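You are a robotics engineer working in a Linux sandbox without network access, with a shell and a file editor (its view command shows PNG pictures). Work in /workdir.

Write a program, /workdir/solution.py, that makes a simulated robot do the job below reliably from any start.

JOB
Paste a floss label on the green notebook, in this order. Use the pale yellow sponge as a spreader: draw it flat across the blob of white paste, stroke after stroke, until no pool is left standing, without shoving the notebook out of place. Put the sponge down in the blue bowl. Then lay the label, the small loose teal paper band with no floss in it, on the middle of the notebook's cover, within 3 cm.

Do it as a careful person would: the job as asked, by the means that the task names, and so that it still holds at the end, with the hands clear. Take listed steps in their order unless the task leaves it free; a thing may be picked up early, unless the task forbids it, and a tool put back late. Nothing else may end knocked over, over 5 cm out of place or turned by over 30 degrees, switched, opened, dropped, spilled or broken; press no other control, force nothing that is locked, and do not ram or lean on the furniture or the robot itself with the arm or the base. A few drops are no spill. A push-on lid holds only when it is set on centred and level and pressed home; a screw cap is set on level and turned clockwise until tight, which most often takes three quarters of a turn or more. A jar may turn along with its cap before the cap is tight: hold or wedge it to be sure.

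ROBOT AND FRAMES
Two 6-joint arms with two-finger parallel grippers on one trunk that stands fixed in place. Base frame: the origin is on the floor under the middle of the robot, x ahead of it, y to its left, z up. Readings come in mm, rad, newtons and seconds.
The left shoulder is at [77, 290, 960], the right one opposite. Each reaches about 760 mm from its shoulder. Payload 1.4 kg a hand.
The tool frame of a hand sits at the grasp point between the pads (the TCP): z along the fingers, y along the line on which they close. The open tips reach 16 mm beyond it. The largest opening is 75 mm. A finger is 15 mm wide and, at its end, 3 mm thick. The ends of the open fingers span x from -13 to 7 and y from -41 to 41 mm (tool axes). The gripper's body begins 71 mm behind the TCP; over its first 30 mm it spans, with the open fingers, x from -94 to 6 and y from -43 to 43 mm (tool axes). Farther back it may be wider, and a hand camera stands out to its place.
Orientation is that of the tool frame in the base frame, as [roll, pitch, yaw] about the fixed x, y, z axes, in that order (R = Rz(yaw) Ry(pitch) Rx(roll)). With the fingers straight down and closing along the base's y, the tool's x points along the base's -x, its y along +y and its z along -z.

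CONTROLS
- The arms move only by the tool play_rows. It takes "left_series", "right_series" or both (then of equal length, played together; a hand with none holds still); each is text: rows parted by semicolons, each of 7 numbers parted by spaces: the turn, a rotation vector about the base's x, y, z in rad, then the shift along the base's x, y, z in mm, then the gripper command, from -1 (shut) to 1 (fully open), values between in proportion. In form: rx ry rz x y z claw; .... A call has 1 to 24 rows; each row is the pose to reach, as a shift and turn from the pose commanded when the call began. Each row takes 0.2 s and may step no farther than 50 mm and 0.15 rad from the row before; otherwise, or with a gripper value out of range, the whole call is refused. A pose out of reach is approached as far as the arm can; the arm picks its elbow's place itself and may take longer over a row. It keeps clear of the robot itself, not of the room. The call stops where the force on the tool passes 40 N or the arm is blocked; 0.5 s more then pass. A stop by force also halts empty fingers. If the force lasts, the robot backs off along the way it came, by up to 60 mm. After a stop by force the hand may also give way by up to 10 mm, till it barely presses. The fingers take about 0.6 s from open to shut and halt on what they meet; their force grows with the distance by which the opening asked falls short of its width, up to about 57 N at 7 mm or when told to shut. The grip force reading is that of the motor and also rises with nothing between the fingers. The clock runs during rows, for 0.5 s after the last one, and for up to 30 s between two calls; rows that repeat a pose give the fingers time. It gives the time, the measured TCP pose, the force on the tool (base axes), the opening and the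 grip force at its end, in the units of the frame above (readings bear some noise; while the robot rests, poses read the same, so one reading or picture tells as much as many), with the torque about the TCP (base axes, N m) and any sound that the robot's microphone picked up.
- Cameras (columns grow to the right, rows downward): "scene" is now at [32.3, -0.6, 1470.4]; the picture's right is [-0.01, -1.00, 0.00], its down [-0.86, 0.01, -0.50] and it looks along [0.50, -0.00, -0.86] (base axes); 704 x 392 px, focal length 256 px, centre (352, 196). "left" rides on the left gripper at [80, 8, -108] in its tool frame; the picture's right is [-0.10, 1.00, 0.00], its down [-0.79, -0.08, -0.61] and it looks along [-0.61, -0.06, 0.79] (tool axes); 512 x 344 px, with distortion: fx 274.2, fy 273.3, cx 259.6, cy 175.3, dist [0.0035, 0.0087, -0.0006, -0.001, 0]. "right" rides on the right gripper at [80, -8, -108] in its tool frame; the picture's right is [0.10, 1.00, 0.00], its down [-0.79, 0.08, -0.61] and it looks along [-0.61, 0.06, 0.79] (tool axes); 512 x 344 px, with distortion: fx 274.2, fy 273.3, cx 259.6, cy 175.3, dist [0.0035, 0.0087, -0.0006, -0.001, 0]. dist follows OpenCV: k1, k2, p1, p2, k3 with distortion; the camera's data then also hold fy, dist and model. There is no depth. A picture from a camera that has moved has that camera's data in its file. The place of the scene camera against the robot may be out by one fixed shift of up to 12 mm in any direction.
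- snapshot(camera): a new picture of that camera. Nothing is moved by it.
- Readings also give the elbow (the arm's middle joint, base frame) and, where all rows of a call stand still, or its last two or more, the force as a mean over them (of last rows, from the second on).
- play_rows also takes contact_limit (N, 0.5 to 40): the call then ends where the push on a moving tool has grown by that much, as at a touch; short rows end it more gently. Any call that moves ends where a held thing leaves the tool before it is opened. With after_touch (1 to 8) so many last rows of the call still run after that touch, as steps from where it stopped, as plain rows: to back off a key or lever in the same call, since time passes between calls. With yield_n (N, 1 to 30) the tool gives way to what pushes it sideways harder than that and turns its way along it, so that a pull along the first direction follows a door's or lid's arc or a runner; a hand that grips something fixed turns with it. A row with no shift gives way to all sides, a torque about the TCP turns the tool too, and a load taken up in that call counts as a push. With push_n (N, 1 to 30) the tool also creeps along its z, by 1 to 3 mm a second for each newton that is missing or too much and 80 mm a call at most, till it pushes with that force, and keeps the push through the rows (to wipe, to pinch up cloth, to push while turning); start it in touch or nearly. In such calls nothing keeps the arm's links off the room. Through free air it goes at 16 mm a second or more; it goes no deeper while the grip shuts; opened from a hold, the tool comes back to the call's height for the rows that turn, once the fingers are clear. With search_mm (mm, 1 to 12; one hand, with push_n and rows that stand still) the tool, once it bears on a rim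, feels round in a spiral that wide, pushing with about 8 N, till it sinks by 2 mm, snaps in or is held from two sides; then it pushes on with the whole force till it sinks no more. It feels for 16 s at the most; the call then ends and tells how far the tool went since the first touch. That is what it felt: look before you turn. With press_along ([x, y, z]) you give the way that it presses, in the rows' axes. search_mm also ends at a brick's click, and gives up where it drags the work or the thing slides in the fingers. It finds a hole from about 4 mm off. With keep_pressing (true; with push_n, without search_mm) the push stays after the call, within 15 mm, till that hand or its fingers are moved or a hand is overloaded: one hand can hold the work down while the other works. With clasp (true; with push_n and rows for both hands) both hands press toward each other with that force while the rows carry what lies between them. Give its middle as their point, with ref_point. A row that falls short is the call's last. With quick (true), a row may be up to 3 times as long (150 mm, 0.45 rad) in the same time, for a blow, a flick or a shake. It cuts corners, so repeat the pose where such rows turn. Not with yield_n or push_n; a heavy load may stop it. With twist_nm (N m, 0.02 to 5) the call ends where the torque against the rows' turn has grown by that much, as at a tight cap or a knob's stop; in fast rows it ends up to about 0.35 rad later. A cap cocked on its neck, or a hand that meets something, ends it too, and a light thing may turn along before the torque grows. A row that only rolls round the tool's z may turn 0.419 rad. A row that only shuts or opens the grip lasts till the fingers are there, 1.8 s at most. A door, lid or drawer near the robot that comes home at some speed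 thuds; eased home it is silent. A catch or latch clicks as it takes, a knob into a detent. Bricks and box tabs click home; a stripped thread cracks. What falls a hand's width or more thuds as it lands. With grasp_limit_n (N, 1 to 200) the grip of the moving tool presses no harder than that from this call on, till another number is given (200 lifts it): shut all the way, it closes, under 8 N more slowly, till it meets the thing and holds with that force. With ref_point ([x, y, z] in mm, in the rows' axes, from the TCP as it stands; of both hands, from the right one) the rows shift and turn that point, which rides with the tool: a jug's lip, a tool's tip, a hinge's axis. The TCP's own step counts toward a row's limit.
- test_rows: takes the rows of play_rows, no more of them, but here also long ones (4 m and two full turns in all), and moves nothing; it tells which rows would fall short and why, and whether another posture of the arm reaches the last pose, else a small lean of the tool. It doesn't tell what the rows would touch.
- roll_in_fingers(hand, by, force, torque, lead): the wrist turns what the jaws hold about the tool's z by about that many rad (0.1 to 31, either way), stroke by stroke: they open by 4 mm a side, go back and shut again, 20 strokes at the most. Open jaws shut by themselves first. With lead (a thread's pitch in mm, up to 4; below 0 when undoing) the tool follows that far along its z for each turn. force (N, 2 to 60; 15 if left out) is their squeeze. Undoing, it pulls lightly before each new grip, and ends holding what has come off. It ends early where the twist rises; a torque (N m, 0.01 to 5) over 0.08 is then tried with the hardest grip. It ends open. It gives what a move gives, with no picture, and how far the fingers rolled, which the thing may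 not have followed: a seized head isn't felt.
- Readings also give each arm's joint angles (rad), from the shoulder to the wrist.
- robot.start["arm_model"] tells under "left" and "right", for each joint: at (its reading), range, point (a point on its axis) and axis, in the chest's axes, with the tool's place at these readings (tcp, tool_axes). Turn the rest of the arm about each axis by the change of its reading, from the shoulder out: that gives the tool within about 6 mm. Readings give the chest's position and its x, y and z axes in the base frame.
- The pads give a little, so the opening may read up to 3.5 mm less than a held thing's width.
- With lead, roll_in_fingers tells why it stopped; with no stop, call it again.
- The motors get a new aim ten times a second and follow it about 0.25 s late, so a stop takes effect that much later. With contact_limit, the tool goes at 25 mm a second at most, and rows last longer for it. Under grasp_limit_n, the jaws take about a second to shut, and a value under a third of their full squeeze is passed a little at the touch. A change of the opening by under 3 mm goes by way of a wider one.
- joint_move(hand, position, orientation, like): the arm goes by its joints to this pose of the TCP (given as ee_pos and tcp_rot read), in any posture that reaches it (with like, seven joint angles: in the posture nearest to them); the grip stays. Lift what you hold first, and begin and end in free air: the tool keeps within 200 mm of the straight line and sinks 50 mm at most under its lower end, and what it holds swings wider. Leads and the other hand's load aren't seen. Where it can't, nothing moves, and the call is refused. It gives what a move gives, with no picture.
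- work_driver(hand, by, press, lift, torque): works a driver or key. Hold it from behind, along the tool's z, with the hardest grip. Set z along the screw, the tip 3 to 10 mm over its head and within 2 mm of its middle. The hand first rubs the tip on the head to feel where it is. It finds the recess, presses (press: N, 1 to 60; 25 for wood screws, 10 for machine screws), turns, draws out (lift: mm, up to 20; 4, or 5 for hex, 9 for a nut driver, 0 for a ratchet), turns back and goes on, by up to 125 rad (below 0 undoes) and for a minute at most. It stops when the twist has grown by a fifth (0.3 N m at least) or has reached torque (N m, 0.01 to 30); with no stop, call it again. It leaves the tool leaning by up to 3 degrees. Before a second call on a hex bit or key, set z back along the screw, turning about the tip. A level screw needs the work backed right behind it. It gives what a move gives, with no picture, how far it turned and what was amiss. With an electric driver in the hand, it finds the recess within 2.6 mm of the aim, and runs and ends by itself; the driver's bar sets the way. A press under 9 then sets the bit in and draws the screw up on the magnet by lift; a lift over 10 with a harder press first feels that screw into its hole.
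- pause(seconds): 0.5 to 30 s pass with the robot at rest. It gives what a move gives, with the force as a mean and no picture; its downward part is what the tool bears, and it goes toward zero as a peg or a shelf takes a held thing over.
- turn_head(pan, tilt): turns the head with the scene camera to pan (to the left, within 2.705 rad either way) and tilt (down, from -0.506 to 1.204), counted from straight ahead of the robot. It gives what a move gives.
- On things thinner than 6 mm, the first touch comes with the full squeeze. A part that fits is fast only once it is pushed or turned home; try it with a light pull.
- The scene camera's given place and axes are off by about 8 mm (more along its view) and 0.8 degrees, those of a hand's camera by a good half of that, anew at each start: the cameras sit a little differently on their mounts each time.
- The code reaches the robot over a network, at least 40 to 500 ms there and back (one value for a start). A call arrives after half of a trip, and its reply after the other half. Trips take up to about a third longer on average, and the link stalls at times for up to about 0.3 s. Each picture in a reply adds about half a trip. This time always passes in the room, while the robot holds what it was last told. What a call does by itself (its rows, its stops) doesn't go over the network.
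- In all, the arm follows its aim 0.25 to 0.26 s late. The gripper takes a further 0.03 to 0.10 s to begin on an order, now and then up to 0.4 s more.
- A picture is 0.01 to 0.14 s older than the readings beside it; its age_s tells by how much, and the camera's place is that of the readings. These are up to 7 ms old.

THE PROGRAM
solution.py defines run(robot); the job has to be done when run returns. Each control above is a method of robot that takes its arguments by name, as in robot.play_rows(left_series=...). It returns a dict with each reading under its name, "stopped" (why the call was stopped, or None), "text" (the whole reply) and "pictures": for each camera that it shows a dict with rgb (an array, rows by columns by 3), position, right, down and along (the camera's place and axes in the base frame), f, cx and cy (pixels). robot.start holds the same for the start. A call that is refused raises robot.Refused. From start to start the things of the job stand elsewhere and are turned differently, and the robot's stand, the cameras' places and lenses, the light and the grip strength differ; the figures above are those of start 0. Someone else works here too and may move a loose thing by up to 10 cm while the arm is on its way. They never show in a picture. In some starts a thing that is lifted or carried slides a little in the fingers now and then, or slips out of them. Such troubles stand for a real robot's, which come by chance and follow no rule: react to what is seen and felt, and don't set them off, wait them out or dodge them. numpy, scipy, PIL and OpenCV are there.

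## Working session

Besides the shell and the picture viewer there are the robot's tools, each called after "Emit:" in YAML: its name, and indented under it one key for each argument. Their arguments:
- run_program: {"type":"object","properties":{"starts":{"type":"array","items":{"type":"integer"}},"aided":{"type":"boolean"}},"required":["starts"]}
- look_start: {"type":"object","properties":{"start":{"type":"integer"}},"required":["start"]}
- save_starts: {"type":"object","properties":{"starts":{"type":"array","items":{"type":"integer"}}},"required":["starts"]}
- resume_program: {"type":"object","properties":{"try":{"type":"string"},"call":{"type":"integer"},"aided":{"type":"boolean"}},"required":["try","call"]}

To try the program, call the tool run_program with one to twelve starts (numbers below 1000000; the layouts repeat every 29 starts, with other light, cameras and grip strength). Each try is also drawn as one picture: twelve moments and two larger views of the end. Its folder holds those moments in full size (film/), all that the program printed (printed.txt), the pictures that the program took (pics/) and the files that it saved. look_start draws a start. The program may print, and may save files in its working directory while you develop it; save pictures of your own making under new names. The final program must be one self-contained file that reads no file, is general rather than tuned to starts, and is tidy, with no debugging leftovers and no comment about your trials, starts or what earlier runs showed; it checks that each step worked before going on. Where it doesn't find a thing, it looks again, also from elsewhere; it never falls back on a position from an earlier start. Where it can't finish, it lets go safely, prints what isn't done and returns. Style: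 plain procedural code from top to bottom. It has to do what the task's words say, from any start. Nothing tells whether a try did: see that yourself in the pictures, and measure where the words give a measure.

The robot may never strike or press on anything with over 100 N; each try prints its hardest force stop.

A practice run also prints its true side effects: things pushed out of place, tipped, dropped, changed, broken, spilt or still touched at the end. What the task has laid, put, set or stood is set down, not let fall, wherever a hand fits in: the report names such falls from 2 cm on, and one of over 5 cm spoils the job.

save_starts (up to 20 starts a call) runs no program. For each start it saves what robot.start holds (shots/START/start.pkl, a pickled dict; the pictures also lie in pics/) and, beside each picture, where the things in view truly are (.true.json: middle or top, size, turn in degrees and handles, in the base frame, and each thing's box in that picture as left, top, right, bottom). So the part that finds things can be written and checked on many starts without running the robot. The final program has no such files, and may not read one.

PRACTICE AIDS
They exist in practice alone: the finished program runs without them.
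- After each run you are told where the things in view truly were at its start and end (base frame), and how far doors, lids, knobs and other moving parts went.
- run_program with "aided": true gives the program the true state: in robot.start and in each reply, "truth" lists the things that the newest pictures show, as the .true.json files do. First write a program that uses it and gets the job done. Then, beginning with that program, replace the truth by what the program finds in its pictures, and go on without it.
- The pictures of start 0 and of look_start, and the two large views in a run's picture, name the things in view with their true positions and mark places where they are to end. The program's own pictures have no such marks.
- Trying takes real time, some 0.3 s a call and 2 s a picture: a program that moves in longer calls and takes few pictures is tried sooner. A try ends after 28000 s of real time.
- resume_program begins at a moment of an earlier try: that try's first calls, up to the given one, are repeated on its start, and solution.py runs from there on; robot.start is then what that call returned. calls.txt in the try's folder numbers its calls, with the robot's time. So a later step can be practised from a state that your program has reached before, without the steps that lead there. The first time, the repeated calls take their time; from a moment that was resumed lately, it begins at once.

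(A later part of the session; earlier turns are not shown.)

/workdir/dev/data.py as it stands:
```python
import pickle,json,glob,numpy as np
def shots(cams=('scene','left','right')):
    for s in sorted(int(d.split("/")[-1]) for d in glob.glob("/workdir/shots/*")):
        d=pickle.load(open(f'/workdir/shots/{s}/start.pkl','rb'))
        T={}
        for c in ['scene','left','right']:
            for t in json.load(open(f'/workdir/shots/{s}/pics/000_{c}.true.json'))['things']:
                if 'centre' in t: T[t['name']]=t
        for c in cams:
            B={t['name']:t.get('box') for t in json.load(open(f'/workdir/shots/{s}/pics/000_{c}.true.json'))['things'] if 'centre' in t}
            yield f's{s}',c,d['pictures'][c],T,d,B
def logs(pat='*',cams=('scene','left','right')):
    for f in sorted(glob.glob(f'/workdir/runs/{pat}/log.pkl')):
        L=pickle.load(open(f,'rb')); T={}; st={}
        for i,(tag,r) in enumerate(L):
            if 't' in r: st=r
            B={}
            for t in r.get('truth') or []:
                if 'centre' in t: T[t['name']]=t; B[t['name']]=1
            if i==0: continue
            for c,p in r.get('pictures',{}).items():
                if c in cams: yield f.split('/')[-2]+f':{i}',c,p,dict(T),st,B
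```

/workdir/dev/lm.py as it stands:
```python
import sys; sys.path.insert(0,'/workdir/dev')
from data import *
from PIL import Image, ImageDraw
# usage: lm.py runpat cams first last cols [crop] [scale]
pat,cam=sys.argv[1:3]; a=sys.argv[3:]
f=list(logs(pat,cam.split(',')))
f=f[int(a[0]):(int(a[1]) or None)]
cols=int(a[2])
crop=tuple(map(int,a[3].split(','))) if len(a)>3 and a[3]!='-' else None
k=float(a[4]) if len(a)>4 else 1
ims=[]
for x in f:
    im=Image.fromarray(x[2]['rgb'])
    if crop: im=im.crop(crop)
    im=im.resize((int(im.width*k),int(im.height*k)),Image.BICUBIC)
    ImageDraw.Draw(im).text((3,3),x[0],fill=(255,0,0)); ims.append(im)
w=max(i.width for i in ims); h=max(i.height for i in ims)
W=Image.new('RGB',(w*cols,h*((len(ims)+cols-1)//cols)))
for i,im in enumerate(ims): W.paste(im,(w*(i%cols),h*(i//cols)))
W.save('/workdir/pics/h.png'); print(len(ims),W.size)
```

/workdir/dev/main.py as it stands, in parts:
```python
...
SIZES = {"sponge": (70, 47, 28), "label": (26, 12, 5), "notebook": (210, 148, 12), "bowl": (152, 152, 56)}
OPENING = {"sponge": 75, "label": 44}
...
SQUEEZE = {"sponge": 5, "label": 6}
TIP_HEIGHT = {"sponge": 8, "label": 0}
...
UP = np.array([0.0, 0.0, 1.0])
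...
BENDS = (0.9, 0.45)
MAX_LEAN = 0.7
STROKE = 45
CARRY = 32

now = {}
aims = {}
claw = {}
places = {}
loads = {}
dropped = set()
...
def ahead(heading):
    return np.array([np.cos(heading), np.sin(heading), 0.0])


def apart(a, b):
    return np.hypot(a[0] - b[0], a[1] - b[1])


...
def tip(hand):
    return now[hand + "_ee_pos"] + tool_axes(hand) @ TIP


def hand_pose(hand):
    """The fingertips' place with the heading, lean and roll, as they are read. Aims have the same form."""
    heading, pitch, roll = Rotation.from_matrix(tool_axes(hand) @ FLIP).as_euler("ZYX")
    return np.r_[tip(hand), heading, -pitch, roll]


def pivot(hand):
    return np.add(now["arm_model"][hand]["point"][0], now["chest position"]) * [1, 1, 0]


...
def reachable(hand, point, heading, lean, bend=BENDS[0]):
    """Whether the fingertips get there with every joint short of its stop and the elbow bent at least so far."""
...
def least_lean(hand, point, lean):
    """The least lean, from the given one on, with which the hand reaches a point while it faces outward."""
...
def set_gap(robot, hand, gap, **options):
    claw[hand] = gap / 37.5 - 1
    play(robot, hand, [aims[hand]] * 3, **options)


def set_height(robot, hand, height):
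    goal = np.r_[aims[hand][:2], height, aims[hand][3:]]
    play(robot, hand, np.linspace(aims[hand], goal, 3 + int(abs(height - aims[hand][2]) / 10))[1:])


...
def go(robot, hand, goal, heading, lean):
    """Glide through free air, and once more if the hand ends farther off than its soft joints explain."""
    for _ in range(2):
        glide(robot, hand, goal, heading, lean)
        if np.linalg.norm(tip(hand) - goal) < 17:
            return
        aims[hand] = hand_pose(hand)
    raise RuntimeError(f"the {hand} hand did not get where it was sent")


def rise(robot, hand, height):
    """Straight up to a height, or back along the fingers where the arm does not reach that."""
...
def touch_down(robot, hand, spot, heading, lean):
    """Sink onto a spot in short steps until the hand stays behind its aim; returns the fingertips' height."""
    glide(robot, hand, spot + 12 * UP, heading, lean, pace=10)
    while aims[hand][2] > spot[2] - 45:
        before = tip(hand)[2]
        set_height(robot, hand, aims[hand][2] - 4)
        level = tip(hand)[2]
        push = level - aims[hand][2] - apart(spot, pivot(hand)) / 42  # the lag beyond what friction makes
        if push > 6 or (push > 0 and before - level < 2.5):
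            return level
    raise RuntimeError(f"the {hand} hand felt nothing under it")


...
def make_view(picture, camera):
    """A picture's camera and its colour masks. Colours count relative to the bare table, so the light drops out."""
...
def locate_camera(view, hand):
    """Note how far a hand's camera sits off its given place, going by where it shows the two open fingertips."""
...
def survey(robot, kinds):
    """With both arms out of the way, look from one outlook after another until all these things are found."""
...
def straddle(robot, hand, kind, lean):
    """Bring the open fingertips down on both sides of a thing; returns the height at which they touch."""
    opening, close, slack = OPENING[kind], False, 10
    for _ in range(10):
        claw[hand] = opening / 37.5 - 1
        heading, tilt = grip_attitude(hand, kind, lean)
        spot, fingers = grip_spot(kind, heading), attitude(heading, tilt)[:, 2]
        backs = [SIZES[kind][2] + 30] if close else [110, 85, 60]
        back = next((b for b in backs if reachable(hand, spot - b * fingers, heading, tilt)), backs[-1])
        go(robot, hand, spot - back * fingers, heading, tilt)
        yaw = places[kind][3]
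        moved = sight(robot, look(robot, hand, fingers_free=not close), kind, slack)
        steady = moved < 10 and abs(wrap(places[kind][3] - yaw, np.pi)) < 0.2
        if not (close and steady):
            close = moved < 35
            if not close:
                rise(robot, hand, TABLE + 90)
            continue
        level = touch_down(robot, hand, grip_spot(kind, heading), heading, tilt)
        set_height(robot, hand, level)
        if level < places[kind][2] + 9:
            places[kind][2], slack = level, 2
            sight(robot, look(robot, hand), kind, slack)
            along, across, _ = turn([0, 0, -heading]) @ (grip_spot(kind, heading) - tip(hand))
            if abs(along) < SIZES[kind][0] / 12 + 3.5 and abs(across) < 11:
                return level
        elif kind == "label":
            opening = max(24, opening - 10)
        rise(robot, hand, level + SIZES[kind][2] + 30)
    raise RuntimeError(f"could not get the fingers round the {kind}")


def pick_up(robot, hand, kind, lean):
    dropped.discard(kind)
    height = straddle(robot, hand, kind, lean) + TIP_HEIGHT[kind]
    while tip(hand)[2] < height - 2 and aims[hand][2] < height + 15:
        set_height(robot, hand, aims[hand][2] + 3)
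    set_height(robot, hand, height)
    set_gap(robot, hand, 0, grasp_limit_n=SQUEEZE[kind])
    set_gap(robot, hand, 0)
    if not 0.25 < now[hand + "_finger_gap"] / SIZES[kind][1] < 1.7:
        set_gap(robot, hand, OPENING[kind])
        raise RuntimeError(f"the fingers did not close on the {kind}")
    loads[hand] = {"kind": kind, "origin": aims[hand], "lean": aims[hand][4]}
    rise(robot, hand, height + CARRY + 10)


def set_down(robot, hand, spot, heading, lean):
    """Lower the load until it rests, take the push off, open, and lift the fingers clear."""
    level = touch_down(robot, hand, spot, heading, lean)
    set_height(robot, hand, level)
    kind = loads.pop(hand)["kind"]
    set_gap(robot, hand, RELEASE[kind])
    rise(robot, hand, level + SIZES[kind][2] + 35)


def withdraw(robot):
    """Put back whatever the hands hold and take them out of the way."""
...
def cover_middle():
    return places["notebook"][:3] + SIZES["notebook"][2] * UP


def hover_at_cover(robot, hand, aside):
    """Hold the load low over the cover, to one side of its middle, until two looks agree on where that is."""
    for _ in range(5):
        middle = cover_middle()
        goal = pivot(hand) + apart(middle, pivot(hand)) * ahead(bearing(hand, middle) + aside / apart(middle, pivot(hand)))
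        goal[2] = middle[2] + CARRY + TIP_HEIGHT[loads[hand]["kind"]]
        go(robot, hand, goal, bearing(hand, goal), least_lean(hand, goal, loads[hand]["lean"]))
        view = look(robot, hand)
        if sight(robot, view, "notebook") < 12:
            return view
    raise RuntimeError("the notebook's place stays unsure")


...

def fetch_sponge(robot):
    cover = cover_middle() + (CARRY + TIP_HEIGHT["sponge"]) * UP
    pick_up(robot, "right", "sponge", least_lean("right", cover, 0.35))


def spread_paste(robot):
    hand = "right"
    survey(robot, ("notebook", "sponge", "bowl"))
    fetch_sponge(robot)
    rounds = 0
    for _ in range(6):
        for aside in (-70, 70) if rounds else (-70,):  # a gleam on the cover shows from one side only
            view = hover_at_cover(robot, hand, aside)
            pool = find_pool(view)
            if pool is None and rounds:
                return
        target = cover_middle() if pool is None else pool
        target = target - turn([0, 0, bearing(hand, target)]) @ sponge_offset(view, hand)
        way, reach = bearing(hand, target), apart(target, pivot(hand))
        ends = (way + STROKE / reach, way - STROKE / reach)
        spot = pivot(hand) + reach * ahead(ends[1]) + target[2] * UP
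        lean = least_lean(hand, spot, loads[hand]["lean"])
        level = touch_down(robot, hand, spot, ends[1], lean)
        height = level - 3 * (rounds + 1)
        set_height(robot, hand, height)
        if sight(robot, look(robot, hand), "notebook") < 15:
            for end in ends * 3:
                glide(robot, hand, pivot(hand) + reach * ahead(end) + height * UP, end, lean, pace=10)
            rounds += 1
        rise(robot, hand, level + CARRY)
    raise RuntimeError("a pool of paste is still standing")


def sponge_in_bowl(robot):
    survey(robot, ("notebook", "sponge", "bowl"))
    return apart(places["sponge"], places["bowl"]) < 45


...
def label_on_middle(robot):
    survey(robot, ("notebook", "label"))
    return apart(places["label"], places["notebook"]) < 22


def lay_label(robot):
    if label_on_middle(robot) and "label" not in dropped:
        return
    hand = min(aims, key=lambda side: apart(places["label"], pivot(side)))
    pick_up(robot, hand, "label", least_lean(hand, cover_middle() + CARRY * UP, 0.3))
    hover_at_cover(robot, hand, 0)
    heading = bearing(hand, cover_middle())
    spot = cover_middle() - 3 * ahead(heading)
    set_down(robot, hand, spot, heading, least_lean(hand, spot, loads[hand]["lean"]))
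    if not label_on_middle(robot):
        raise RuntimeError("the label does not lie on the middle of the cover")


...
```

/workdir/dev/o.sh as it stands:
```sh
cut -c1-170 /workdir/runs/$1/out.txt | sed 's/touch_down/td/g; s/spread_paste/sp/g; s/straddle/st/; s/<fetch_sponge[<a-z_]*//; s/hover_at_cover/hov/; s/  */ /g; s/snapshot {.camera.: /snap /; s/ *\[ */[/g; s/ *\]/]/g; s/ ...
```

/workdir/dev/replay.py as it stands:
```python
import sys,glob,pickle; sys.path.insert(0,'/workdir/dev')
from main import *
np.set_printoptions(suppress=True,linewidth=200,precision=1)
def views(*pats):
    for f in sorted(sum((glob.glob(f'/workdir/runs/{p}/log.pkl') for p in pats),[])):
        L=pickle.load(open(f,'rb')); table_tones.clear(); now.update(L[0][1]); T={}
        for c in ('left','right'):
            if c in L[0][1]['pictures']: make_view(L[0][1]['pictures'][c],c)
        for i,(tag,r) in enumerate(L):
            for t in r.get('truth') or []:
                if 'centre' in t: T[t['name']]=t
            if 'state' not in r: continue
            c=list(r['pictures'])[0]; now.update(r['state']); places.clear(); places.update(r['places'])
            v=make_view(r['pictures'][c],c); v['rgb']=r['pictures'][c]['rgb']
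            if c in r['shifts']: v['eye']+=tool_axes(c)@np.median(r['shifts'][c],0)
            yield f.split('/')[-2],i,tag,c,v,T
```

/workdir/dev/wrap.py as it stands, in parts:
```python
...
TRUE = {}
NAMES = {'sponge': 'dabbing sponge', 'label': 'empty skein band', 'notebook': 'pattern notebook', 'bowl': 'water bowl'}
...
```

```bash
cd /workdir; python - <<'EOF'
import re,glob,numpy as np
rx=re.compile(r'^\s*(\d+) t\d+ (\w) (\S*)\s+\[([^\]]*)\] \[[^\]]*\] lag \[([^\]]*)\] q (\S+) Fz (\S+)')
n=0; big=[]; free=[]
for f in sorted(sum((glob.glob(f'runs/{p}*/out.txt') for p in ('019','020','022','023')),[])):
    R=[]
    for l in open(f):
        m=rx.match(l)
        if m: R.append((int(m[1]),m[2],m[3],np.array(m[4].split(),float),np.array(m[5].split(),float),float(m[6]),float(m[7]),'stopped' in l))
    for a,b,c in zip(R,R[1:],R[2:]):
        if b[2].startswith('go') and not b[7] and np.linalg.norm(b[4])>13: big.append((f[5:-8],b[0],b[2],b[4].tolist(),b[5]))
        if b[2].startswith('set_height<touch_down'):
            reach=np.hypot(b[3][0]-77,b[3][1]-(290 if b[1]=='l' else -290)); push=b[4][2]-reach/42; sunk=a[3][2]-b[3][2]
            if not c[2].startswith('set_height<touch_down'):
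                n+=1
                if sunk>=2.5 or b[6]<2: print(f[5:-8],b[0],b[2][22:],'z',b[3][2],'push %.1f sunk %.1f Fz'%(push,sunk),b[6])
            elif sunk>3.2: free.append(push)
print(n,np.percentile(free,[0,50,90,99,100]).round(1)); print(*big,sep='\n')
EOF
```

```text
019_start16 92 set_down z 789.3 push -4.6 sunk 3.5 Fz -0.3
023_start0 98 set_down z 809.2 push 12.2 sunk 3.2 Fz 1.0
163 [-8.1 -4.2 -2.8 -1.2  1.1]
('019_start10', 45, 'go<rise', [-7.0, -1.0, -12.0], 1.398)
('019_start14', 47, 'go<rise', [-8.0, 0.0, -14.0], 1.14)
('019_start14', 89, 'go<rise', [-5.0, 1.0, -12.0], 0.956)
('019_start16', 44, 'go<rise', [-8.0, 1.0, -14.0], 1.138)
('019_start16', 47, 'go<rise', [-5.0, 0.0, -16.0], 0.934)
('019_start20', 47, 'go<rise', [-6.0, 1.0, -15.0], 1.096)
('019_start22', 49, 'go<rise', [-7.0, 2.0, -12.0], 1.072)
('019_start23', 97, 'go<rise', [-5.0, 0.0, -13.0], 1.127)
('019_start23', 204, 'go<rise', [-4.0, -2.0, -13.0], 0.956)
('020_start13', 43, 'go<rise', [-5.0, -1.0, -12.0], 1.093)
('020_start13', 46, 'go<rise', [-4.0, -1.0, -13.0], 0.96)
('020_start19', 48, 'go<rise', [-8.0, 2.0, -14.0], 1.004)
('020_start21', 45, 'go<rise', [-6.0, 0.0, -12.0], 0.979)
('020_start23', 48, 'go<rise', [-7.0, 0.0, -11.0], 0.944)
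('020_start24', 46, 'go<rise', [-5.0, 1.0, -14.0], 1.121)
('020_start25', 45, 'go<rise', [-6.0, 0.0, -13.0], 1.122)
('020_start27', 46, 'go<rise', [-9.0, 0.0, -14.0], 1.152)
('022_start11', 53, 'go<rise', [-7.0, 0.0, -12.0], 1.178)
('022_start14', 131, 'go<rise', [-5.0, 3.0, -12.0], 0.941)
('022_start26', 55, 'go<rise', [-5.0, -2.0, -15.0], 1.23)
('022_start27', 54, 'go<rise', [-7.0, 1.0, -16.0], 0.984)
('022_start27', 59, 'go<stow_sponge', [7.0, -1.0, 11.0], 1.611)
('022_start27', 61, 'go<stow_sponge', [6.0, 1.0, 16.0], 1.585)
('023_start0', 88, 'go<rise', [-7.0, 0.0, -16.0], 1.061)
('023_start0', 90, 'go<hover_at_cover', [4.0, 0.0, 14.0], 1.025)
('023_start0', 93, 'go<stow_sponge', [6.0, -1.0, 12.0], 1.353)
('023_start0', 102, 'go<park', [11.0, -1.0, 15.0], 1.475)
('023_start1', 52, 'go<rise', [-5.0, 0.0, -13.0], 0.922)
('023_start3', 111, 'go<rise', [-2.0, 5.0, -12.0], 1.049)
('023_start4', 52, 'go<rise', [-7.0, -1.0, -14.0], 1.091)
('023_start4', 55, 'go<rise', [-5.0, -2.0, -15.0], 0.955)
('023_start5', 50, 'go<rise', [-7.0, 0.0, -13.0], 1.176)
('023_start5', 113, 'go<rise', [-1.0, 4.0, -15.0], 0.967)
('023_start5', 151, 'go<rise', [-5.0, 4.0, -12.0], 0.984)
('023_start5', 163, 'go<rise', [-2.0, 6.0, -12.0], 1.056)
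('023_start8', 49, 'go<rise', [-8.0, -1.0, -14.0], 1.159)
('023_start9', 49, 'go<rise', [-6.0, 0.0, -16.0], 0.972)
('023_start9', 51, 'go<hover_at_cover', [5.0, 1.0, 18.0], 0.902)
```

```bash
cd /workdir; cat > dev/t34.py <<'EOF'
import re,glob,sys,numpy as np
rx=re.compile(r'^\s*(\d+) t\d+ (\w) (\S*)\s+\[([^\]]*)\] \[[^\]]*\] lag \[([^\]]*)\] q (\S+) Fz (\S+)')
D={}
for f in sorted(sum((glob.glob(f'/workdir/runs/{p}*/out.txt') for p in sys.argv[1:]),[])):
    R=[]
    for l in open(f):
        m=rx.match(l)
        if m: R.append((int(m[1]),m[2],m[3],np.array(m[4].split(),float),np.array(m[5].split(),float),float(m[6]),float(m[7]),'stopped' in l))
    for b,c in zip(R,R[1:]):
        if b[2].startswith('touch_down'): spot=b[3][2]-b[4][2]-12; k=b[2][11:30]
        if b[2].startswith('set_height<touch_down') and not c[2].startswith('set_height<touch_down'): D.setdefault(k,[]).append(b[3][2]-spot)
for k,v in D.items(): print(k,len(v),np.sort(v)[[0,1,len(v)//2,-3,-2,-1] if len(v)>3 else slice(None)].round(1))
EOF
python dev/t34.py 017 019 020 022 023
```

```text
straddle 85 [-9.6 -9.4  0.   7.1  8.3  8.5]
spread_paste 33 [-10.9  -9.7   1.1   5.7   6.   11.2]
set_down 67 [-10.3  -9.1  -3.2   7.1  11.3  31.8]
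```

```bash
cd /workdir/dev; python - <<'EOF'
from replay import *
L=pickle.load(open('../runs/022_start11/log.pkl','rb')); now.update(L[0][1])
for z in (772,812,850):
  for lean in (.35,.5,.63,.7,.8,.9):
    o=[]
    for bend in (.9,.7,.45):
        r=450
        while reachable('right',pivot('right')+r*ahead(.6)+z*UP,.6,lean,bend): r+=5
        o.append(r-5)
    print(z,lean,o,end=' | ')
  print()
EOF
```

```text
772 0.35 [540, 555, 570] | 772 0.5 [580, 595, 605] | 772 0.63 [615, 630, 640] | 772 0.7 [630, 645, 655] | 772 0.8 [655, 670, 680] | 772 0.9 [675, 690, 700] | 
812 0.35 [535, 550, 560] | 812 0.5 [575, 590, 600] | 812 0.63 [610, 625, 635] | 812 0.7 [625, 640, 650] | 812 0.8 [650, 665, 675] | 812 0.9 [675, 685, 700] | 
850 0.35 [525, 540, 550] | 850 0.5 [565, 580, 590] | 850 0.63 [600, 615, 625] | 850 0.7 [620, 635, 645] | 850 0.8 [645, 660, 670] | 850 0.9 [670, 680, 695] | 
```

```bash
cd /workdir/dev; cat > t35.py <<'EOF'
from replay import *
for f in sorted(sum((glob.glob(f'/workdir/runs/{p}/log.pkl') for p in sys.argv[1:]),[])):
    L=pickle.load(open(f,'rb')); S=[]; slips=[]; ok=[]
    prev=None
    for i,(tag,r) in enumerate(L):
        if r.get('call')!='play_rows': continue
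        now.update({k:v for k,v in r.items() if k!='pictures'})
        T={t['name']:t for t in r.get('truth') or [] if 'centre' in t}
        if 'right_series' in r['kw'] and 25<r['right_finger_gap']<50 and 'dabbing sponge' in T and tip('right')[2]>795:
            S.append(round(T['dabbing sponge']['centre'][2]-tip('right')[2]))
        if 'left_series' in r['kw']:
            if r['stopped'] and 'held' in r['stopped']: slips.append((prev['left_gripper_force'],r['stopped'][11:17]))
            elif 'hover' in tag and 'rise' in ptag: ok.append(r['left_gripper_force'])
        prev=r; ptag=tag
    print(f.split('/')[-2],'sponge',S,'slips',slips,'ok',ok)
EOF
python t35.py '017*' '019*' '020*' '022*' '023*' | cut -c1-170; python - <<'EOF'
import pickle
L=pickle.load(open('/workdir/runs/020_start13/log.pkl','rb')); print(L[94][1]['stopped'])
EOF
```

```text
017_start17 sponge [-3, -11, -12, -12, -11, -11, -10, -10, -10, -11, -10, -10, -9, -7, -9, -9, -9, -10, -10, -10, -9, -12, -12, -12, -9, -10, -7, -8] slips [] ok [18.9]
017_start2 sponge [-1, -4, -5, -5, -6, -5, -5, -6, -5, -5, -3, -3, -4] slips [] ok [8.9]
017_start6 sponge [0, 0, 0, 0, 0, -1, -2, 0, -2, -2, -2, -2, -2, -2, -2, 1, 2] slips [(20.3, 'row 11')] ok []
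017_start7 sponge [2, 1, -1, 0, -1, -1, 0, 1, 1] slips [(0.0, 'row 1 ')] ok [0.0, 19.2]
019_start10 sponge [5, 4, 5, 4, 5, 4, 6, 6] slips [] ok [8.8]
019_start12 sponge [0, -4, -4, -4, -5, -4, -5, -5, -5, -3, -2, -3, -3] slips [] ok [3.9]
019_start14 sponge [14, 13, 13, 15, 13, 13, 14] slips [] ok [4.5]
019_start16 sponge [9, 9, 9, 7, 7, 6] slips [(4.3, 'row 2 ')] ok [3.9, 16.8]
019_start20 sponge [5, 7, 6, 5, 7, 8] slips [] ok [20.8]
019_start22 sponge [1, -4, -5, -5, -5, -5, -5, -3, -3, -2, -2] slips [] ok [9.2]
019_start23 sponge [1, 1, 0, -2, 0, -1, -1, 2, 1, 2, 0, 0, 0, 1, 1, -3, 0, 1, 3, 3, 2, 2, 2, 3, 4, 1, 1, 0, -1, -1, -1, 1] slips [] ok []
019_start28 sponge [3, 1, 1, 0, -1, 2, 1, 5, 4] slips [(18.5, 'row 4 ')] ok [9.9]
020_start13 sponge [6, 4, 4, 4, 4, 4, 6, 7] slips [(20.5, 'row 7 '), (4.7, 'row 9 '), (7.6, 'row 6 ')] ok [5.3]
020_start15 sponge [0, -2, -2, -1, -2, -2, -1, -3, 0, 1, 2] slips [] ok [6.2]
020_start18 sponge [6, 5, 5, 4, 6, 5, 7, 7] slips [] ok [5.2]
020_start19 sponge [3, 2, 2, 2, 3, 1, 2, 1, 2, 2] slips [] ok [9.1]
020_start21 sponge [1, 0, 1, 0, -1, 0, -1, 2, 2] slips [] ok [5.7]
020_start23 sponge [2, 2, 1, 2, 0, 0, 1, 2, 3] slips [] ok [9.6]
020_start24 sponge [1, -1, -3, -2, 0, -2, 0, 0, 2] slips [] ok [18.8]
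020_start25 sponge [3, 1, 0, 2, 0, 2, 3] slips [(7.7, 'row 2 '), (6.4, 'row 9 ')] ok [18.1]
020_start27 sponge [8, 5, 3, 4, 3, 6, 6] slips [] ok [4.6]
022_start11 sponge [7, 6, 6, 6, 4, 6, 5, 8, 8] slips [] ok []
022_start14 sponge [12, 13, 15, 15, 17, 16, 12, 13] slips [] ok [9.4]
022_start26 sponge [2, 1, 1, 1, 1, 1, -1, -1, -1, 2, 2] slips [] ok [9.5]
022_start27 sponge [6, 4, 4, 4, 5, 2, 3, 4, 5, 6, 6, 7] slips [] ok [8.2]
023_start0 sponge [3, 3, 4, 1, 0, -1, 1, 2, 1, 3, 3, 5, 5, 3] slips [] ok [9.4]
023_start1 sponge [7, 8, 4, 3, 4, 4, 2, 3, 4, 6, 6] slips [] ok [10.4]
023_start3 sponge [7, 9, 5, 6, 6, 7, 5, 5, 6, 8, 7] slips [] ok [4.9]
023_start4 sponge [5, 8, 3, 2, 1, 3, 2, 6, 6] slips [] ok [5.4]
023_start5 sponge [5, 5, 2, 3, 3, 2, 5, 5] slips [(5.2, 'row 4 '), (7.9, 'row 2 ')] ok [5.2, 7.6]
023_start8 sponge [4, 2, 2, 2, 1, 1, 4, 4] slips [(5.6, 'row 13')] ok [19.7]
023_start9 sponge [4, 2, 3, 2, 3, 1, 2, 3, 3, 2, 5, 5] slips [] ok [9.3]
stopped in row 7 (left hand): the held thing left the tool; the commanded pose is now the measured one
```

```bash
cd /workdir/dev; for f in e5 e6; do echo "== $f"; cat $f.py | head -40; done; for r in 013_start6 014_start6 015_start6; do echo "== $r"; tail -n 12 ../runs/$r/printed.txt | cut -c1-160; done; grep -n "pick_up\|set_gap" ../runs/020_start21/out.txt | tail -4 | cut -c1-100; sed -n '80,87p' ../runs/020_start21/calls.txt | cut -c1-100
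```

```text
== e5
def tr(robot,c='left'):
    snap(robot,c); t=truth('empty skein band')
    say('   label',t['centre'],t['yaw'],t['tilt'],t['size'])
def lower(robot,h,xy):
    zs=[pos(h)[2]]
    for i in range(16):
        d=np.r_[.5*(xy-pos(h)[:2]),-5]
        rel(robot,h,[d/2,d],tag='dn'); zs.append(pos(h)[2])
        if len(zs)>3 and zs[-3]-zs[-1]<2.5: break
def run(robot):
    note(robot.start,'start')
    park(robot,'left'); park(robot,'right')
    note(robot.turn_head(pan=0,tilt=1.0),'head')
    snap(robot,'scene','scene')
    h='left'
    nb=np.array(truth('pattern notebook')['centre'])
    for k,(off,w) in enumerate([(0,15),(90,24)]):
        t=truth('empty skein band'); p=np.array(t['centre']); b=bearing(h,p)
        yaw=b+(np.radians(t['yaw']+off)-b+np.pi/2)%np.pi-np.pi/2
        R=down(yaw,.3)
        swing(robot,h,p+[0,0,14]-110*R[:,2],R,g=.3); tr(robot)
        move(robot,h,p+[0,0,14]-30*R[:,2],R); tr(robot)
        lower(robot,h,p[:2]); tr(robot)
        rel(robot,h,[(0,0,3),(0,0,6)])
        rel(robot,h,[(0,0,0)]*3,g=-1,tag='grip',grasp_limit_n=6); tr(robot)
        rel(robot,h,[(0,0,10),(0,0,25),(0,0,40)],tag='lift'); tr(robot)
        q=p[:2] if k==0 else nb[:2]
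        if k: swing(robot,h,[*q,820],down(bearing(h,q),.3)); tr(robot)
        lower(robot,h,q); tr(robot)
        rel(robot,h,[(0,0,0)]*3,g=.2,tag='open'); tr(robot)
        rel(robot,h,[(0,0,10),(0,0,25),(0,0,50)],tag='lift'); tr(robot)
    snap(robot,'scene')
    dump()
== e6

def run(robot):
    now.update(robot.start); claw.update(left=1.0, right=1.0)
    hand='right'
    survey(robot, ("notebook", "sponge", "bowl"))
    fetch_sponge(robot)
    rng=np.random.default_rng(0)
    rise(robot,hand,860)
    for r,lean in ((400,.2),(480,.3),(560,.4),(600,.55),(420,.5),(590,.45)):
        for way in (0.5,-0.1):
            goal=pivot(hand)+r*ahead(way)+880*UP
            glide(robot,hand,goal,way,lean)
            for _ in range(3): now.update(robot.pause(seconds=0.5))
            play(robot,hand,[[0]*6]*3)
            for k in range(8):
                d=[UP,ahead(way),ahead(way+np.pi/2)][rng.integers(3)]*rng.choice([-15,-8,-4,4,8,15])
                nudge(robot,hand,d)
            play(robot,hand,[[0]*6]*6)
== 013_start6
  cam [448.  96. 899.] [ 0.69 -0.45 -0.57] [[549.0, 21.0, 830.0]]
  cam [448.  96. 899.] [ 0.69 -0.45 -0.57] [[544.0, 24.0, 822.0]]
125.8 [537.4, 36.9, 818.5] [0.503, 1.169, 0.0, 0.651, 1.018, 1.566, 0.007]
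  cam [447.  96. 897.] [ 0.69 -0.44 -0.57] [[532.0, 31.0, 807.0]]
  cam [447.  96. 897.] [ 0.69 -0.45 -0.57] [[532.0, 31.0, 807.0]]
  cam [447.  96. 897.] [ 0.69 -0.45 -0.57] [[532.0, 31.0, 807.0]]
128.3 [537.3, 36.8, 818.6] [0.503, 1.169, 0.0, 0.651, 1.018, 1.566, 0.007]
  cam [447.  96. 898.] [ 0.69 -0.45 -0.57] [[532.0, 31.0, 807.0]]
  cam [447.  96. 898.] [ 0.69 -0.45 -0.57] [[532.0, 31.0, 807.0]]
  cam [447.  96. 898.] [ 0.69 -0.45 -0.57] [[532.0, 31.0, 807.0]]
130.7 [537.2, 36.7, 818.6] [0.503, 1.169, 0.0, 0.651, 1.018, 1.566, 0.005]
  cam [447.  96. 898.] [ 0.69 -0.45 -0.57] [[532.0, 31.0, 807.0]]
== 014_start6
123.6 [535.7  35.7 808.3] [0.503, 1.134, 0.0, 0.693, 0.995, 1.562, 0.01]
  x [17 10  4  1  1  1  1  1  0  0  0  0  0  0  0  0] 
  z [21 11  4  0  0  0  0  0  0  0  0  0  0  0  0  0] end-read [-4.1 -7.2  7.1] dt 5.4 [1.138, 0.0, 0.696, 0.99]
130.3 [498.2  79.8 802.3]
  x [-20 -12  -4   0   0   0   0   0] 
  z [-19 -12  -4  -1   0   0   0   0] end-read [ -2.3 -10.9   9. ] dt 3.3 [0.81, 0.0, 1.337, 0.661]
134.9 [537.7  37.1 812.2]
  x [12  9  3  0  0  0  0  0] 
  z [18 12  4  0  0  0  0  0] end-read [-3.5 -7.   7.3] dt 3.2 [1.112, 0.0, 0.716, 0.969]
== 015_start6
speed 12 lean 0.6
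  x [0 0 0 0] 
  z [0 0 0 0] end-read [-538.6  -36.5 -835.2] dt 2.4 [0.744, 0.0, 1.4, 0.374]
  x [0 0 0 0] 
  z [0 0 0 0] end-read [-493.6  -82.8 -815.4] dt 2.2 [0.59, 0.0, 1.726, 0.251]
up, down, lean
  x [0 0 0 0] 
  z [0 0 0 0] end-read [-497.2  -85.6 -892.3] dt 2.2 [0.469, 0.0, 1.593, 0.478]
  x [0 0 0 0] 
  z [0 0 0 0] end-read [-500.9  -83.9 -839.3] dt 2.2 [0.539, 0.0, 1.721, 0.262]
  x [0 0 0 0] 
  z [0 0 0 0] end-read [-497.   -87.  -823.5] dt 2.1 [0.81, 0.0, 1.239, 0.785]
116: 82 t123 l set_height<pick_up<lay_label     [435.2 367.8 764.7] [-17. -18.   0.] lag [2 2 1] q 1
117: 83 t127 l set_gap<pick_up<lay_label        [434.8 366.9 764.4] [-17. -18.   0.] lag [1 1 1] q 1
118: 84 t128 l set_gap<pick_up<lay_label        [434.8 366.9 764.4] [-17. -18.   0.] lag [1 1 1] q 1
133: 97 t146 l set_gap<set_down<lay_label       [441.3  34.3 777.2] [-35. -18.   0.] lag [4 0 2] q 1
80 121.4 s play_rows
81 121.7 s snapshot
82 123.3 s play_rows
83 126.8 s play_rows
84 128.2 s play_rows
85 129.4 s play_rows
86 132.7 s play_rows
87 133.0 s snapshot
```

```bash
cd /workdir/dev; python - <<'EOF'
s=open('main.py').read()
s=s.replace("np.linalg.norm(tip(hand) - goal) < 17:","np.linalg.norm(tip(hand) - goal) < 32:")
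s=s.replace("if push > 6 or (push > 0 and before - level < 2.5):","if (push > 0 and before - level < 2.5) or push > 20:")
s=s.replace('''    opening, close, slack = OPENING[kind], False, 10
''','''    opening, close, slack, allowance = OPENING[kind], False, 10, 7 + SIZES[kind][2] / 3
''')
s=s.replace('''        if level < places[kind][2] + 9:''','''        if level < places[kind][2] + allowance:''')
s=s.replace('''        elif kind == "label":
            opening = max(24, opening - 10)
''','''        else:  # a finger stands on something, or the height was misjudged
            opening, allowance = max(24, opening - 10) if kind == "label" else opening, allowance + 3
''')
s=s.replace('''    level = touch_down(robot, hand, spot, heading, lean)
    set_height(robot, hand, level)
    kind = loads.pop(hand)["kind"]
''','''    level = touch_down(robot, hand, spot, heading, lean)
    set_height(robot, hand, level)
    if level > spot[2] + 20:
        raise RuntimeError(f"the {loads[hand]['kind']} met something on its way down")
    kind = loads.pop(hand)["kind"]
''')
open('main.py','w').write(s)
EOF
cat > e10.py <<'EOF'

def run(robot):
    now.update(robot.start)
    for hand in ("left", "right"):
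        aims[hand], claw[hand] = hand_pose(hand), 1.0
        locate_camera(make_view(now["pictures"][hand], hand), hand)
    hand = "left"; n = 0
    survey(robot, ("notebook", "label", "bowl"))
    while n < 16:
        try:
            if n: survey(robot, ("notebook", "label", "bowl"))
            pick_up(robot, hand, "label", 0.3); o = []; f = now["left_gripper_force"]
            while n < 16:
                n += 1
                way = (-0.2, 0.35)[n % 2]
                go(robot, hand, pivot(hand) + 380 * ahead(way) + 802 * UP, way, 0.3)
                t = TRUE[NAMES["label"]]
                o.append((round(t["centre"][2] - tip(hand)[2]), now["left_finger_gap"]))
            print("held", f, o); withdraw(robot)
        except RuntimeError as e:
            print(e, f, o); withdraw(robot)
EOF
cat main.py e10.py wrap.py > ../solution.py
```

```text
(no output)
```

Emit:
run_program:
  starts: [21,15,18,13]
  aided: true

```text
start 21: the program ran to its end; ended at 110 s after 63 calls; force stops 0; side effects: none; picture: runs/024_start21/film.png
truly, at the start (base frame, mm): dabbing sponge middle [319.0, -117.0, 774.0]; water bowl top [377.0, -316.0, 765.0], turned 146.0 degrees; empty skein band middle [432.0, 363.0, 763.0], turned -39.0 degrees; pattern notebook middle [440.0, 50.0, 766.0], turned 0.0 degrees; water bowl middle [377.0, -316.0, 788.0], turned 146.0 degrees; practice hoop middle [640.0, -148.0, 765.0], turned -70.0 degrees; floss cone middle [615.0, -320.0, 824.0], turned -90.0 degrees
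truly, at the end (base frame, mm): dabbing sponge middle [319.0, -117.0, 774.0]; water bowl top [377.0, -316.0, 765.0], turned 146.0 degrees; empty skein band middle [436.0, 365.0, 763.0], turned -40.0 degrees; pattern notebook middle [440.0, 50.0, 766.0], turned 0.0 degrees; water bowl middle [377.0, -316.0, 788.0], turned 146.0 degrees; winder crank middle [584.0, -530.0, 823.0], turned to 0.0 degrees (shut 0.0, open 360.0); winder chuck middle [615.0, -430.0, 806.0], turned to 0.0 degrees (shut 0.0, open 360.0); floss cone middle [615.0, -320.0, 824.0], turned -90.0 degrees
truly, parts that move: winder chuck turns from 0 (shut) to 360 (open) degrees: 0 at the start, 0 to 0 on the way, 0 at the end; winder crank turns from 0 (shut) to 360 (open) degrees: 0 at the start, 0 to 0 on the way, 0 at the end
held 9.4 [(-3, 11.7), (-1, 11.7), (-3, 11.7), (0, 11.7), (-2, 11.7), (0, 11.7), (-3, 11.7), (-1, 11.7), (-2, 11.7), (0, 11.7), (-3, 11.7), (-1, 11.7), (-3, 11.7), (-1, 11.7), (-2, 11.7), (0, 11.7)]

start 15: the program ran to its end; ended at 87 s after 47 calls; force stops 0; side effects: none; picture: runs/024_start15/film.png
truly, at the start (base frame, mm): dabbing sponge middle [417.0, -79.0, 774.0]; water bowl top [408.0, -316.0, 765.0], turned -116.0 degrees; empty skein band middle [336.0, 266.0, 763.0], turned -44.0 degrees; pattern notebook middle [440.0, 100.0, 766.0], turned 0.0 degrees; water bowl middle [408.0, -316.0, 788.0], turned -116.0 degrees; practice hoop middle [640.0, -98.0, 765.0], turned -70.0 degrees; floss cone middle [615.0, -270.0, 824.0], turned -90.0 degrees; winder chuck middle [615.0, -380.0, 806.0], turned to 0.0 degrees (shut 0.0, open 360.0)
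truly, at the end (base frame, mm): dabbing sponge middle [417.0, -79.0, 774.0]; water bowl top [408.0, -316.0, 765.0], turned -116.0 degrees; empty skein band middle [341.0, 271.0, 763.0], turned -6.0 degrees; pattern notebook middle [440.0, 100.0, 766.0], turned 0.0 degrees; water bowl middle [408.0, -316.0, 788.0], turned -116.0 degrees; winder crank middle [584.0, -480.0, 823.0], turned to 0.0 degrees (shut 0.0, open 360.0); winder chuck middle [615.0, -380.0, 806.0], turned to 0.0 degrees (shut 0.0, open 360.0)
truly, parts that move: winder chuck turns from 0 (shut) to 360 (open) degrees: 0 at the start, 0 to 0 on the way, 0 at the end; winder crank turns from 0 (shut) to 360 (open) degrees: 0 at the start, 0 to 0 on the way, 0 at the end; hoop thumb screw turns from -360 (shut) to 360 (open) degrees: -0 at the start, -0 to -0 on the way, -0 at the end
held 8.8 [(14, 6.3), (14, 6.3), (15, 6.3), (15, 6.3), (15, 6.3), (14, 6.3), (14, 6.3), (14, 6.3), (14, 6.3), (14, 6.3), (14, 6.3), (14, 6.3), (15, 6.3), (14, 6.3), (15, 6.3), (14, 6.3)]

start 18: the program ran to its end; ended at 193 s after 109 calls; force stops 0; side effects: none; picture: runs/024_start18/film.png
truly, at the start (base frame, mm): dabbing sponge middle [366.0, -111.0, 774.0]; water bowl top [500.0, -356.0, 765.0], turned 83.0 degrees; empty skein band middle [440.0, 343.0, 763.0], turned 133.0 degrees; pattern notebook middle [490.0, 50.0, 766.0], turned 0.0 degrees; water bowl middle [500.0, -356.0, 788.0], turned 83.0 degrees; practice hoop middle [690.0, -148.0, 765.0], turned -70.0 degrees; floss cone middle [665.0, -320.0, 824.0], turned -90.0 degrees
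truly, at the end (base frame, mm): dabbing sponge middle [366.0, -111.0, 774.0]; water bowl top [500.0, -356.0, 765.0], turned 83.0 degrees; empty skein band middle [416.0, 432.0, 763.0], turned -145.0 degrees; pattern notebook middle [490.0, 50.0, 766.0], turned 0.0 degrees; water bowl middle [500.0, -356.0, 788.0], turned 83.0 degrees; winder crank middle [634.0, -530.0, 823.0], turned to 0.0 degrees (shut 0.0, open 360.0)
truly, parts that move: winder crank turns from 0 (shut) to 360 (open) degrees: 0 at the start, 0 to 0 on the way, 0 at the end
the label slipped out of the fingers 5.3 [(3, 12.0), (4, 12.0), (3, 12.0), (3, 12.0), (3, 12.0), (3, 12.0), (4, 12.0)]
the label slipped out of the fingers 16.5 [(3, 11.7)]
the label slipped out of the fingers 9.8 [(3, 11.5)]
held 15.8 [(3, 11.3), (4, 11.3), (3, 11.3), (3, 11.3)]

start 13: the program ran to its end; ended at 235 s after 162 calls; force stops 0; side effects: empty skein band was let fall 4 cm into its place; picture: runs/024_start13/film.png
truly, at the start (base frame, mm): dabbing sponge middle [329.0, -161.0, 774.0]; water bowl top [390.0, -331.0, 765.0], turned -50.0 degrees; empty skein band middle [466.0, 430.0, 763.0], turned -168.0 degrees; pattern notebook middle [440.0, 50.0, 766.0], turned 0.0 degrees; water bowl middle [390.0, -331.0, 788.0], turned -50.0 degrees; practice hoop middle [640.0, -148.0, 765.0], turned -70.0 degrees; floss cone middle [615.0, -320.0, 824.0], turned -90.0 degrees
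truly, at the end (base frame, mm): dabbing sponge middle [329.0, -161.0, 774.0]; water bowl top [390.0, -331.0, 765.0], turned -50.0 degrees; empty skein band middle [433.0, 243.0, 763.0], turned -172.0 degrees; pattern notebook middle [440.0, 50.0, 766.0], turned 0.0 degrees; linen cloth middle [686.0, 284.0, 764.0]; parked thread middle [696.0, 298.0, 773.0]; tiger embroidery hoop middle [714.0, 251.0, 767.0], turned -90.0 degrees; water bowl middle [390.0, -331.0, 788.0], turned -50.0 degrees; butter floss skein middle [742.0, 404.0, 766.0], turned -90.0 degrees; flame floss skein middle [806.0, 259.0, 768.0], turned -90.0 degrees; floss skein middle [820.0, 272.0, 768.0], turned -90.0 degrees; short floss hank middle [808.0, 313.0, 765.0], turned -90.0 degrees; winder crank middle [584.0, -530.0, 823.0], turned to 0.0 degrees (shut 0.0, open 360.0); salmon floss skein middle [832.0, 279.0, 768.0], turned -90.0 degrees; floss skein middle [838.0, 359.0, 768.0], turned -90.0 degrees; rust floss skein middle [826.0, 391.0, 764.0], turned -90.0 degrees
truly, parts that move: winder chuck turns from 0 (shut) to 360 (open) degrees: 0 at the start, 0 to 0 on the way, 0 at the end; winder crank turns from 0 (shut) to 360 (open) degrees: 0 at the start, 0 to 0 on the way, 0 at the end; hoop thumb screw turns from -360 (shut) to 360 (open) degrees: -0 at the start, -0 to -0 on the way, -0 at the end
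the label slipped out of the fingers 9.6 [(4, 11.6), (5, 11.6)]
the label slipped out of the fingers 5.2 [(6, 12.0)]
the label slipped out of the fingers 0.0 []
the label slipped out of the fingers 17.9 [(5, 11.5), (5, 11.5), (4, 11.5), (5, 11.5)]
the label slipped out of the fingers 5.9 []
the label slipped out of the fingers 6.2 [(5, 11.8), (6, 11.8)]
held 5.3 [(5, 11.7)]
While clearing the hands: the label slipped out of the fingers
```

```bash
cd /workdir; sh dev/o.sh 024_start15 | sed -n 9,32p | cut -c1-130; echo; sh dev/o.sh 024_start13 | grep -B3 -A3 -E "set_gap.* g [0-9.]+ 0\.[0-3] $" | grep -v "g 30\.\|g 29\." | cut -c1-130 | head -24; echo; sh dev/o.sh 017_start7 | grep -A2 -E " l set_gap.* g [0-9]{1,2}\.[0-9] 0\.[0-3] $" | cut -c1-130 | head -20
```

```text
 find bowl[392.7 -314.7 758.9 1.7 0.1 0.3] m[0.99] true[408, -316, 788] -116.0
 grip_attitude[340.4 17.2]
 5 t13 l go<st[293.2 279 865.3][-20 -17 0] lag[2 1 0] q 2.372 Fz 1.3 g 43.9 0.0 
 6 snap 'left'} look<st
 locate_camera[[3.4, 1, -3.3],[2.7, 0.4, -1.7]]
 find label[336 264.3 753.6 154 0.1 1.1] m[0.92] true[336, 266, 763] -44.0
 grip_attitude[334 17.2]
 7 t15 l go<st[325.5 270.8 790.4][-25 -17 0] lag[2 1 3] q 2.428 Fz 1.9 g 43.9 0.0 
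 8 snap 'left'} look<st
 find label[340.2 263.6 751 153.8 -0.1 0.2] m[0.93] true[336, 266, 763] -44.0
 9 t17 l td<st[333.5 265.6 764.1][-26 -17 -0] lag[-4 1 1] q 2.416 Fz 2.6 g 43.9 0.1 
 10 t18 l sh<td<st[335.7 265.6 760.2][-26 -17 0] lag[-2 1 1] q 2.416 Fz 2.8 g 43.9 0.1 
 11 t20 l sh<td<st[336.4 265.7 757.5][-26 -17 -0] lag[-1 1 3] q 2.416 Fz 3.7 g 43.9 0.0 
 12 t21 l sh<td<st[336.4 265.7 757.4][-26 -17 -0] lag[-1 1 6] q 2.416 Fz 8.3 g 43.9 0.1 
 13 t22 l sh<td<st[336.4 265.6 757.3][-26 -17 -0] lag[-1 1 10] q 2.416 Fz 13.1 g 43.9 0.1 
 14 t23 l sh<st[336.4 265.5 757.6][-26 -17 0] lag[-1 1 0] q 2.414 Fz 2.2 g 43.9 0.1 
 15 snap 'left'} look<st
 find label[336.3 266.4 756.8 153.4 0.1 0.7] m[0.92] true[336, 266, 763] -44.0
 16 t25 l sh[336.4 265.5 757.6][-26 -17 0] lag[-1 1 0] q 2.414 Fz 1.8 g 43.9 0.1 
 17 t29 l set_gap[338.8 265.5 758.5][-26 -17 0] lag[1 1 1] q 2.414 Fz 0.8 g 6.3 8.6 
 18 t30 l set_gap[338.7 265.5 758.5][-26 -17 0] lag[1 1 1] q 2.414 Fz 1.4 g 6.3 9.3 
 19 t31 l go<rise[334.8 266.1 794.9][-26 -17 0] lag[-3 1 -4] q 2.368 Fz -1.0 g 6.3 8.8 
 20 t33 l go[416.3 429.6 803.5][19 -18 -0] lag[-1 -1 2] q 1.916 Fz 0.0 g 6.3 8.6 
 21 t36 l go[433 224.3 804][-11 -18 -0] lag[1 0 2] q 1.909 Fz -0.2 g 6.3 9.2 


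125 t175 l set_gap<set_down<lay_label[442.1 40.3 776.9][-34 -18 -0] lag[1 -2 1] q 1.492 Fz 0.3 g 30.4 0.0 
126 t176 l go<rise[437.6 43.9 807.4][-34 -16 -0] lag[-3 2 -9] q 1.435 Fz -2.1 g 30.4 0.1 
127 t177 l go<rise[439.3 43.1 846.9][-34 -16 -0] lag[-2 1 -8] q 1.342 Fz -3.7 g 30.4 0.0 
```

```bash
cd /workdir; python - <<'EOF'
import pickle,glob
for run in ('024_start13','017_start7','024_start15'):
    L=pickle.load(open(f'runs/{run}/log.pkl','rb'))
    for i,(tag,r) in enumerate(L):
        if r.get('kw',{}).get('grasp_limit_n') and 'left_series' in r['kw'] and (L[i+2][1]['left_gripper_force']<1 or L[i+2][1]['stopped'] or r['left_finger_gap']<9):
            for j in range(i-1,i+4):
                q=L[j][1]; T=[(t['centre'],t.get('yaw'),t.get('tilt'),t.get('size')) for t in q.get('truth') or [] if 'band' in t['name']]
                print(run,j,q.get('t'),q.get('left_finger_gap'),q.get('left_gripper_force'),(q.get('stopped') or '')[:40],T)
            print()
EOF
python dev/lm.py 024_start15 left 15 15 1 - 1.5
```

```text
024_start13 59 85.6 44.0 0.1  [([433.0, 242.0, 763.0], 152.0, 0, [29.0, 20.0, 6.0])]
024_start13 60 88.9 12.0 5.8  [([433.0, 240.0, 763.0], 151.0, 3, [29.0, 20.0, 6.0])]
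024_start13 61 90.1 12.0 5.9  [([433.0, 240.0, 763.0], 151.0, 3, [29.0, 20.0, 6.0])]
024_start13 62 91.2 10.9 0.0  [([426.0, 245.0, 763.0], 165.0, 180, [29.0, 20.0, 6.0])]
024_start13 63 92.0 0.0 12.2 stopped in row 1 (left hand): the held t [([426.0, 245.0, 763.0], 165.0, 180, [29.0, 20.0, 6.0])]

024_start15 16 24.9 43.9 0.1  [([336.0, 266.0, 763.0], -44.0, 0, [29.0, 20.0, 6.0])]
024_start15 17 28.6 6.3 8.6  [([337.0, 266.0, 774.0], -25.0, 90, [29.0, 20.0, 6.0])]
024_start15 18 29.9 6.3 9.3  [([337.0, 266.0, 774.0], -25.0, 90, [29.0, 20.0, 6.0])]
024_start15 19 31.0 6.3 8.8  [([333.0, 266.0, 809.0], -25.0, 90, [29.0, 20.0, 6.0])]
024_start15 20 33.3 6.3 8.6  [([415.0, 429.0, 818.0], 21.0, 92, [29.0, 20.0, 6.0])]
Traceback (most recent call last):
  File "/workdir/dev/lm.py", line 17, in <module>
    w=max(i.width for i in ims); h=max(i.height for i in ims)
ValueError: max() iterable argument is empty
```

View /workdir/pics/h.png

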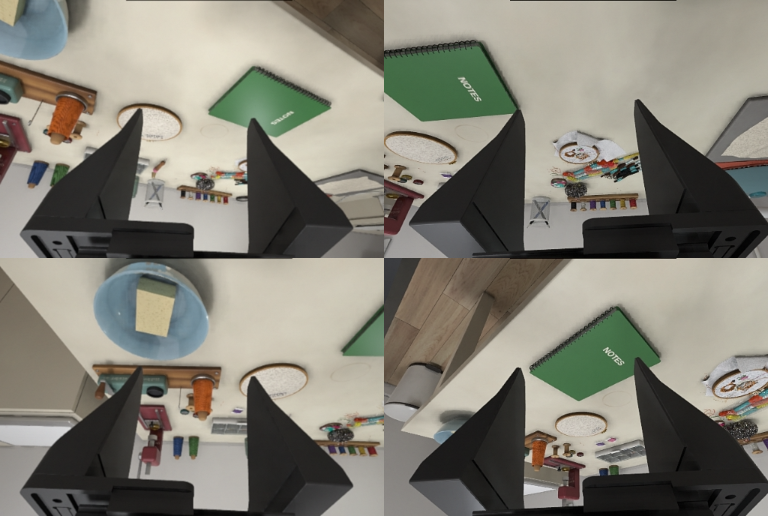

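```bash
cd /workdir; grep -h "r go<rise<pick_up" runs/0{17,19,20,22,23}*/out.txt | sed 's/.* g //' | sort -n | sed -n '1,3p;$p'; cd dev; python - <<'EOF'
s=open('main.py').read()
old=s[s.index('def pick_up('):s.index('def set_down(')]
new='''def pick_up(robot, hand, kind, lean):
    dropped.discard(kind)
    for least in (0.62, 0.25):  # a thing that tips up between the fingers is let go and taken anew
        height = straddle(robot, hand, kind, lean) + TIP_HEIGHT[kind]
        while tip(hand)[2] < height - 2 and aims[hand][2] < height + 15:
            set_height(robot, hand, aims[hand][2] + 3)
        set_height(robot, hand, height)
        set_gap(robot, hand, 0, grasp_limit_n=SQUEEZE[kind])
        set_gap(robot, hand, 0)
        if least < now[hand + "_finger_gap"] / SIZES[kind][1] < 1.7:
            loads[hand] = {"kind": kind, "origin": aims[hand], "lean": aims[hand][4]}
            rise(robot, hand, height + CARRY + 10)
            return
        set_gap(robot, hand, OPENING[kind])
        rise(robot, hand, height + SIZES[kind][2] + 35)
    raise RuntimeError(f"the fingers did not close on the {kind}")


'''
s=s.replace(old,new)
old=s[s.index('def fetch_sponge('):s.index('    rounds = 0\n')]
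new='''def spread_paste(robot):
    if not loads:
        survey(robot, ("notebook", "sponge", "bowl"))
        hand = "right" if apart(places["notebook"], pivot("right")) < FULL_REACH else "left"
        pick_up(robot, hand, "sponge", least_lean(hand, cover_middle() + (CARRY + TIP_HEIGHT["sponge"]) * UP, 0.35))
    hand, = loads
'''
s=s.replace(old,new)
s=s.replace('''MAX_LEAN = 0.7
''','''MAX_LEAN = 0.7
FULL_REACH = 625
''')
s=s.replace('''    hand = "right"
    if hand not in loads:
        if sponge_in_bowl(robot) and "sponge" not in dropped:
            return
        fetch_sponge(robot)
''','''    hand = "right"
    if hand not in loads:
        withdraw(robot)
        if sponge_in_bowl(robot) and "sponge" not in dropped:
            return
        pick_up(robot, hand, "sponge", 0.35)
''')
s=s.replace('''    if label_on_middle(robot) and "label" not in dropped:
        return
    hand = min(aims, key=lambda side: apart(places["label"], pivot(side)))
    pick_up(robot, hand, "label", least_lean(hand, cover_middle() + CARRY * UP, 0.3))
''','''    if not loads:
        if label_on_middle(robot) and "label" not in dropped:
            return
        hand = min(aims, key=lambda side: max(apart(places[kind], pivot(side)) for kind in ("label", "notebook")))
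        pick_up(robot, hand, "label", least_lean(hand, cover_middle() + CARRY * UP, 0.3))
    hand, = loads
''')
s=s.replace("        for _ in range(5):\n            try:","        for _ in range(12):\n            try:")
open('main.py','w').write(s)
EOF
cat > e11.py <<'EOF'

# experiment: the left hand spreads; the sponge is taken from the bowl once more
FULL_REACH = 0
_stow = stow_sponge
_again = []
def stow_sponge(robot):
    _stow(robot)
    if not _again:
        _again.append(1); dropped.add("sponge"); raise RuntimeError("pretend it slipped")
def lay_label(robot): pass
places_label = None
_survey = survey
def survey(robot, kinds):
    _survey(robot, kinds); places["label"] = places["notebook"]
EOF
cat main.py e11.py wrap.py > ../solution.py
```

```text
(no output)
```

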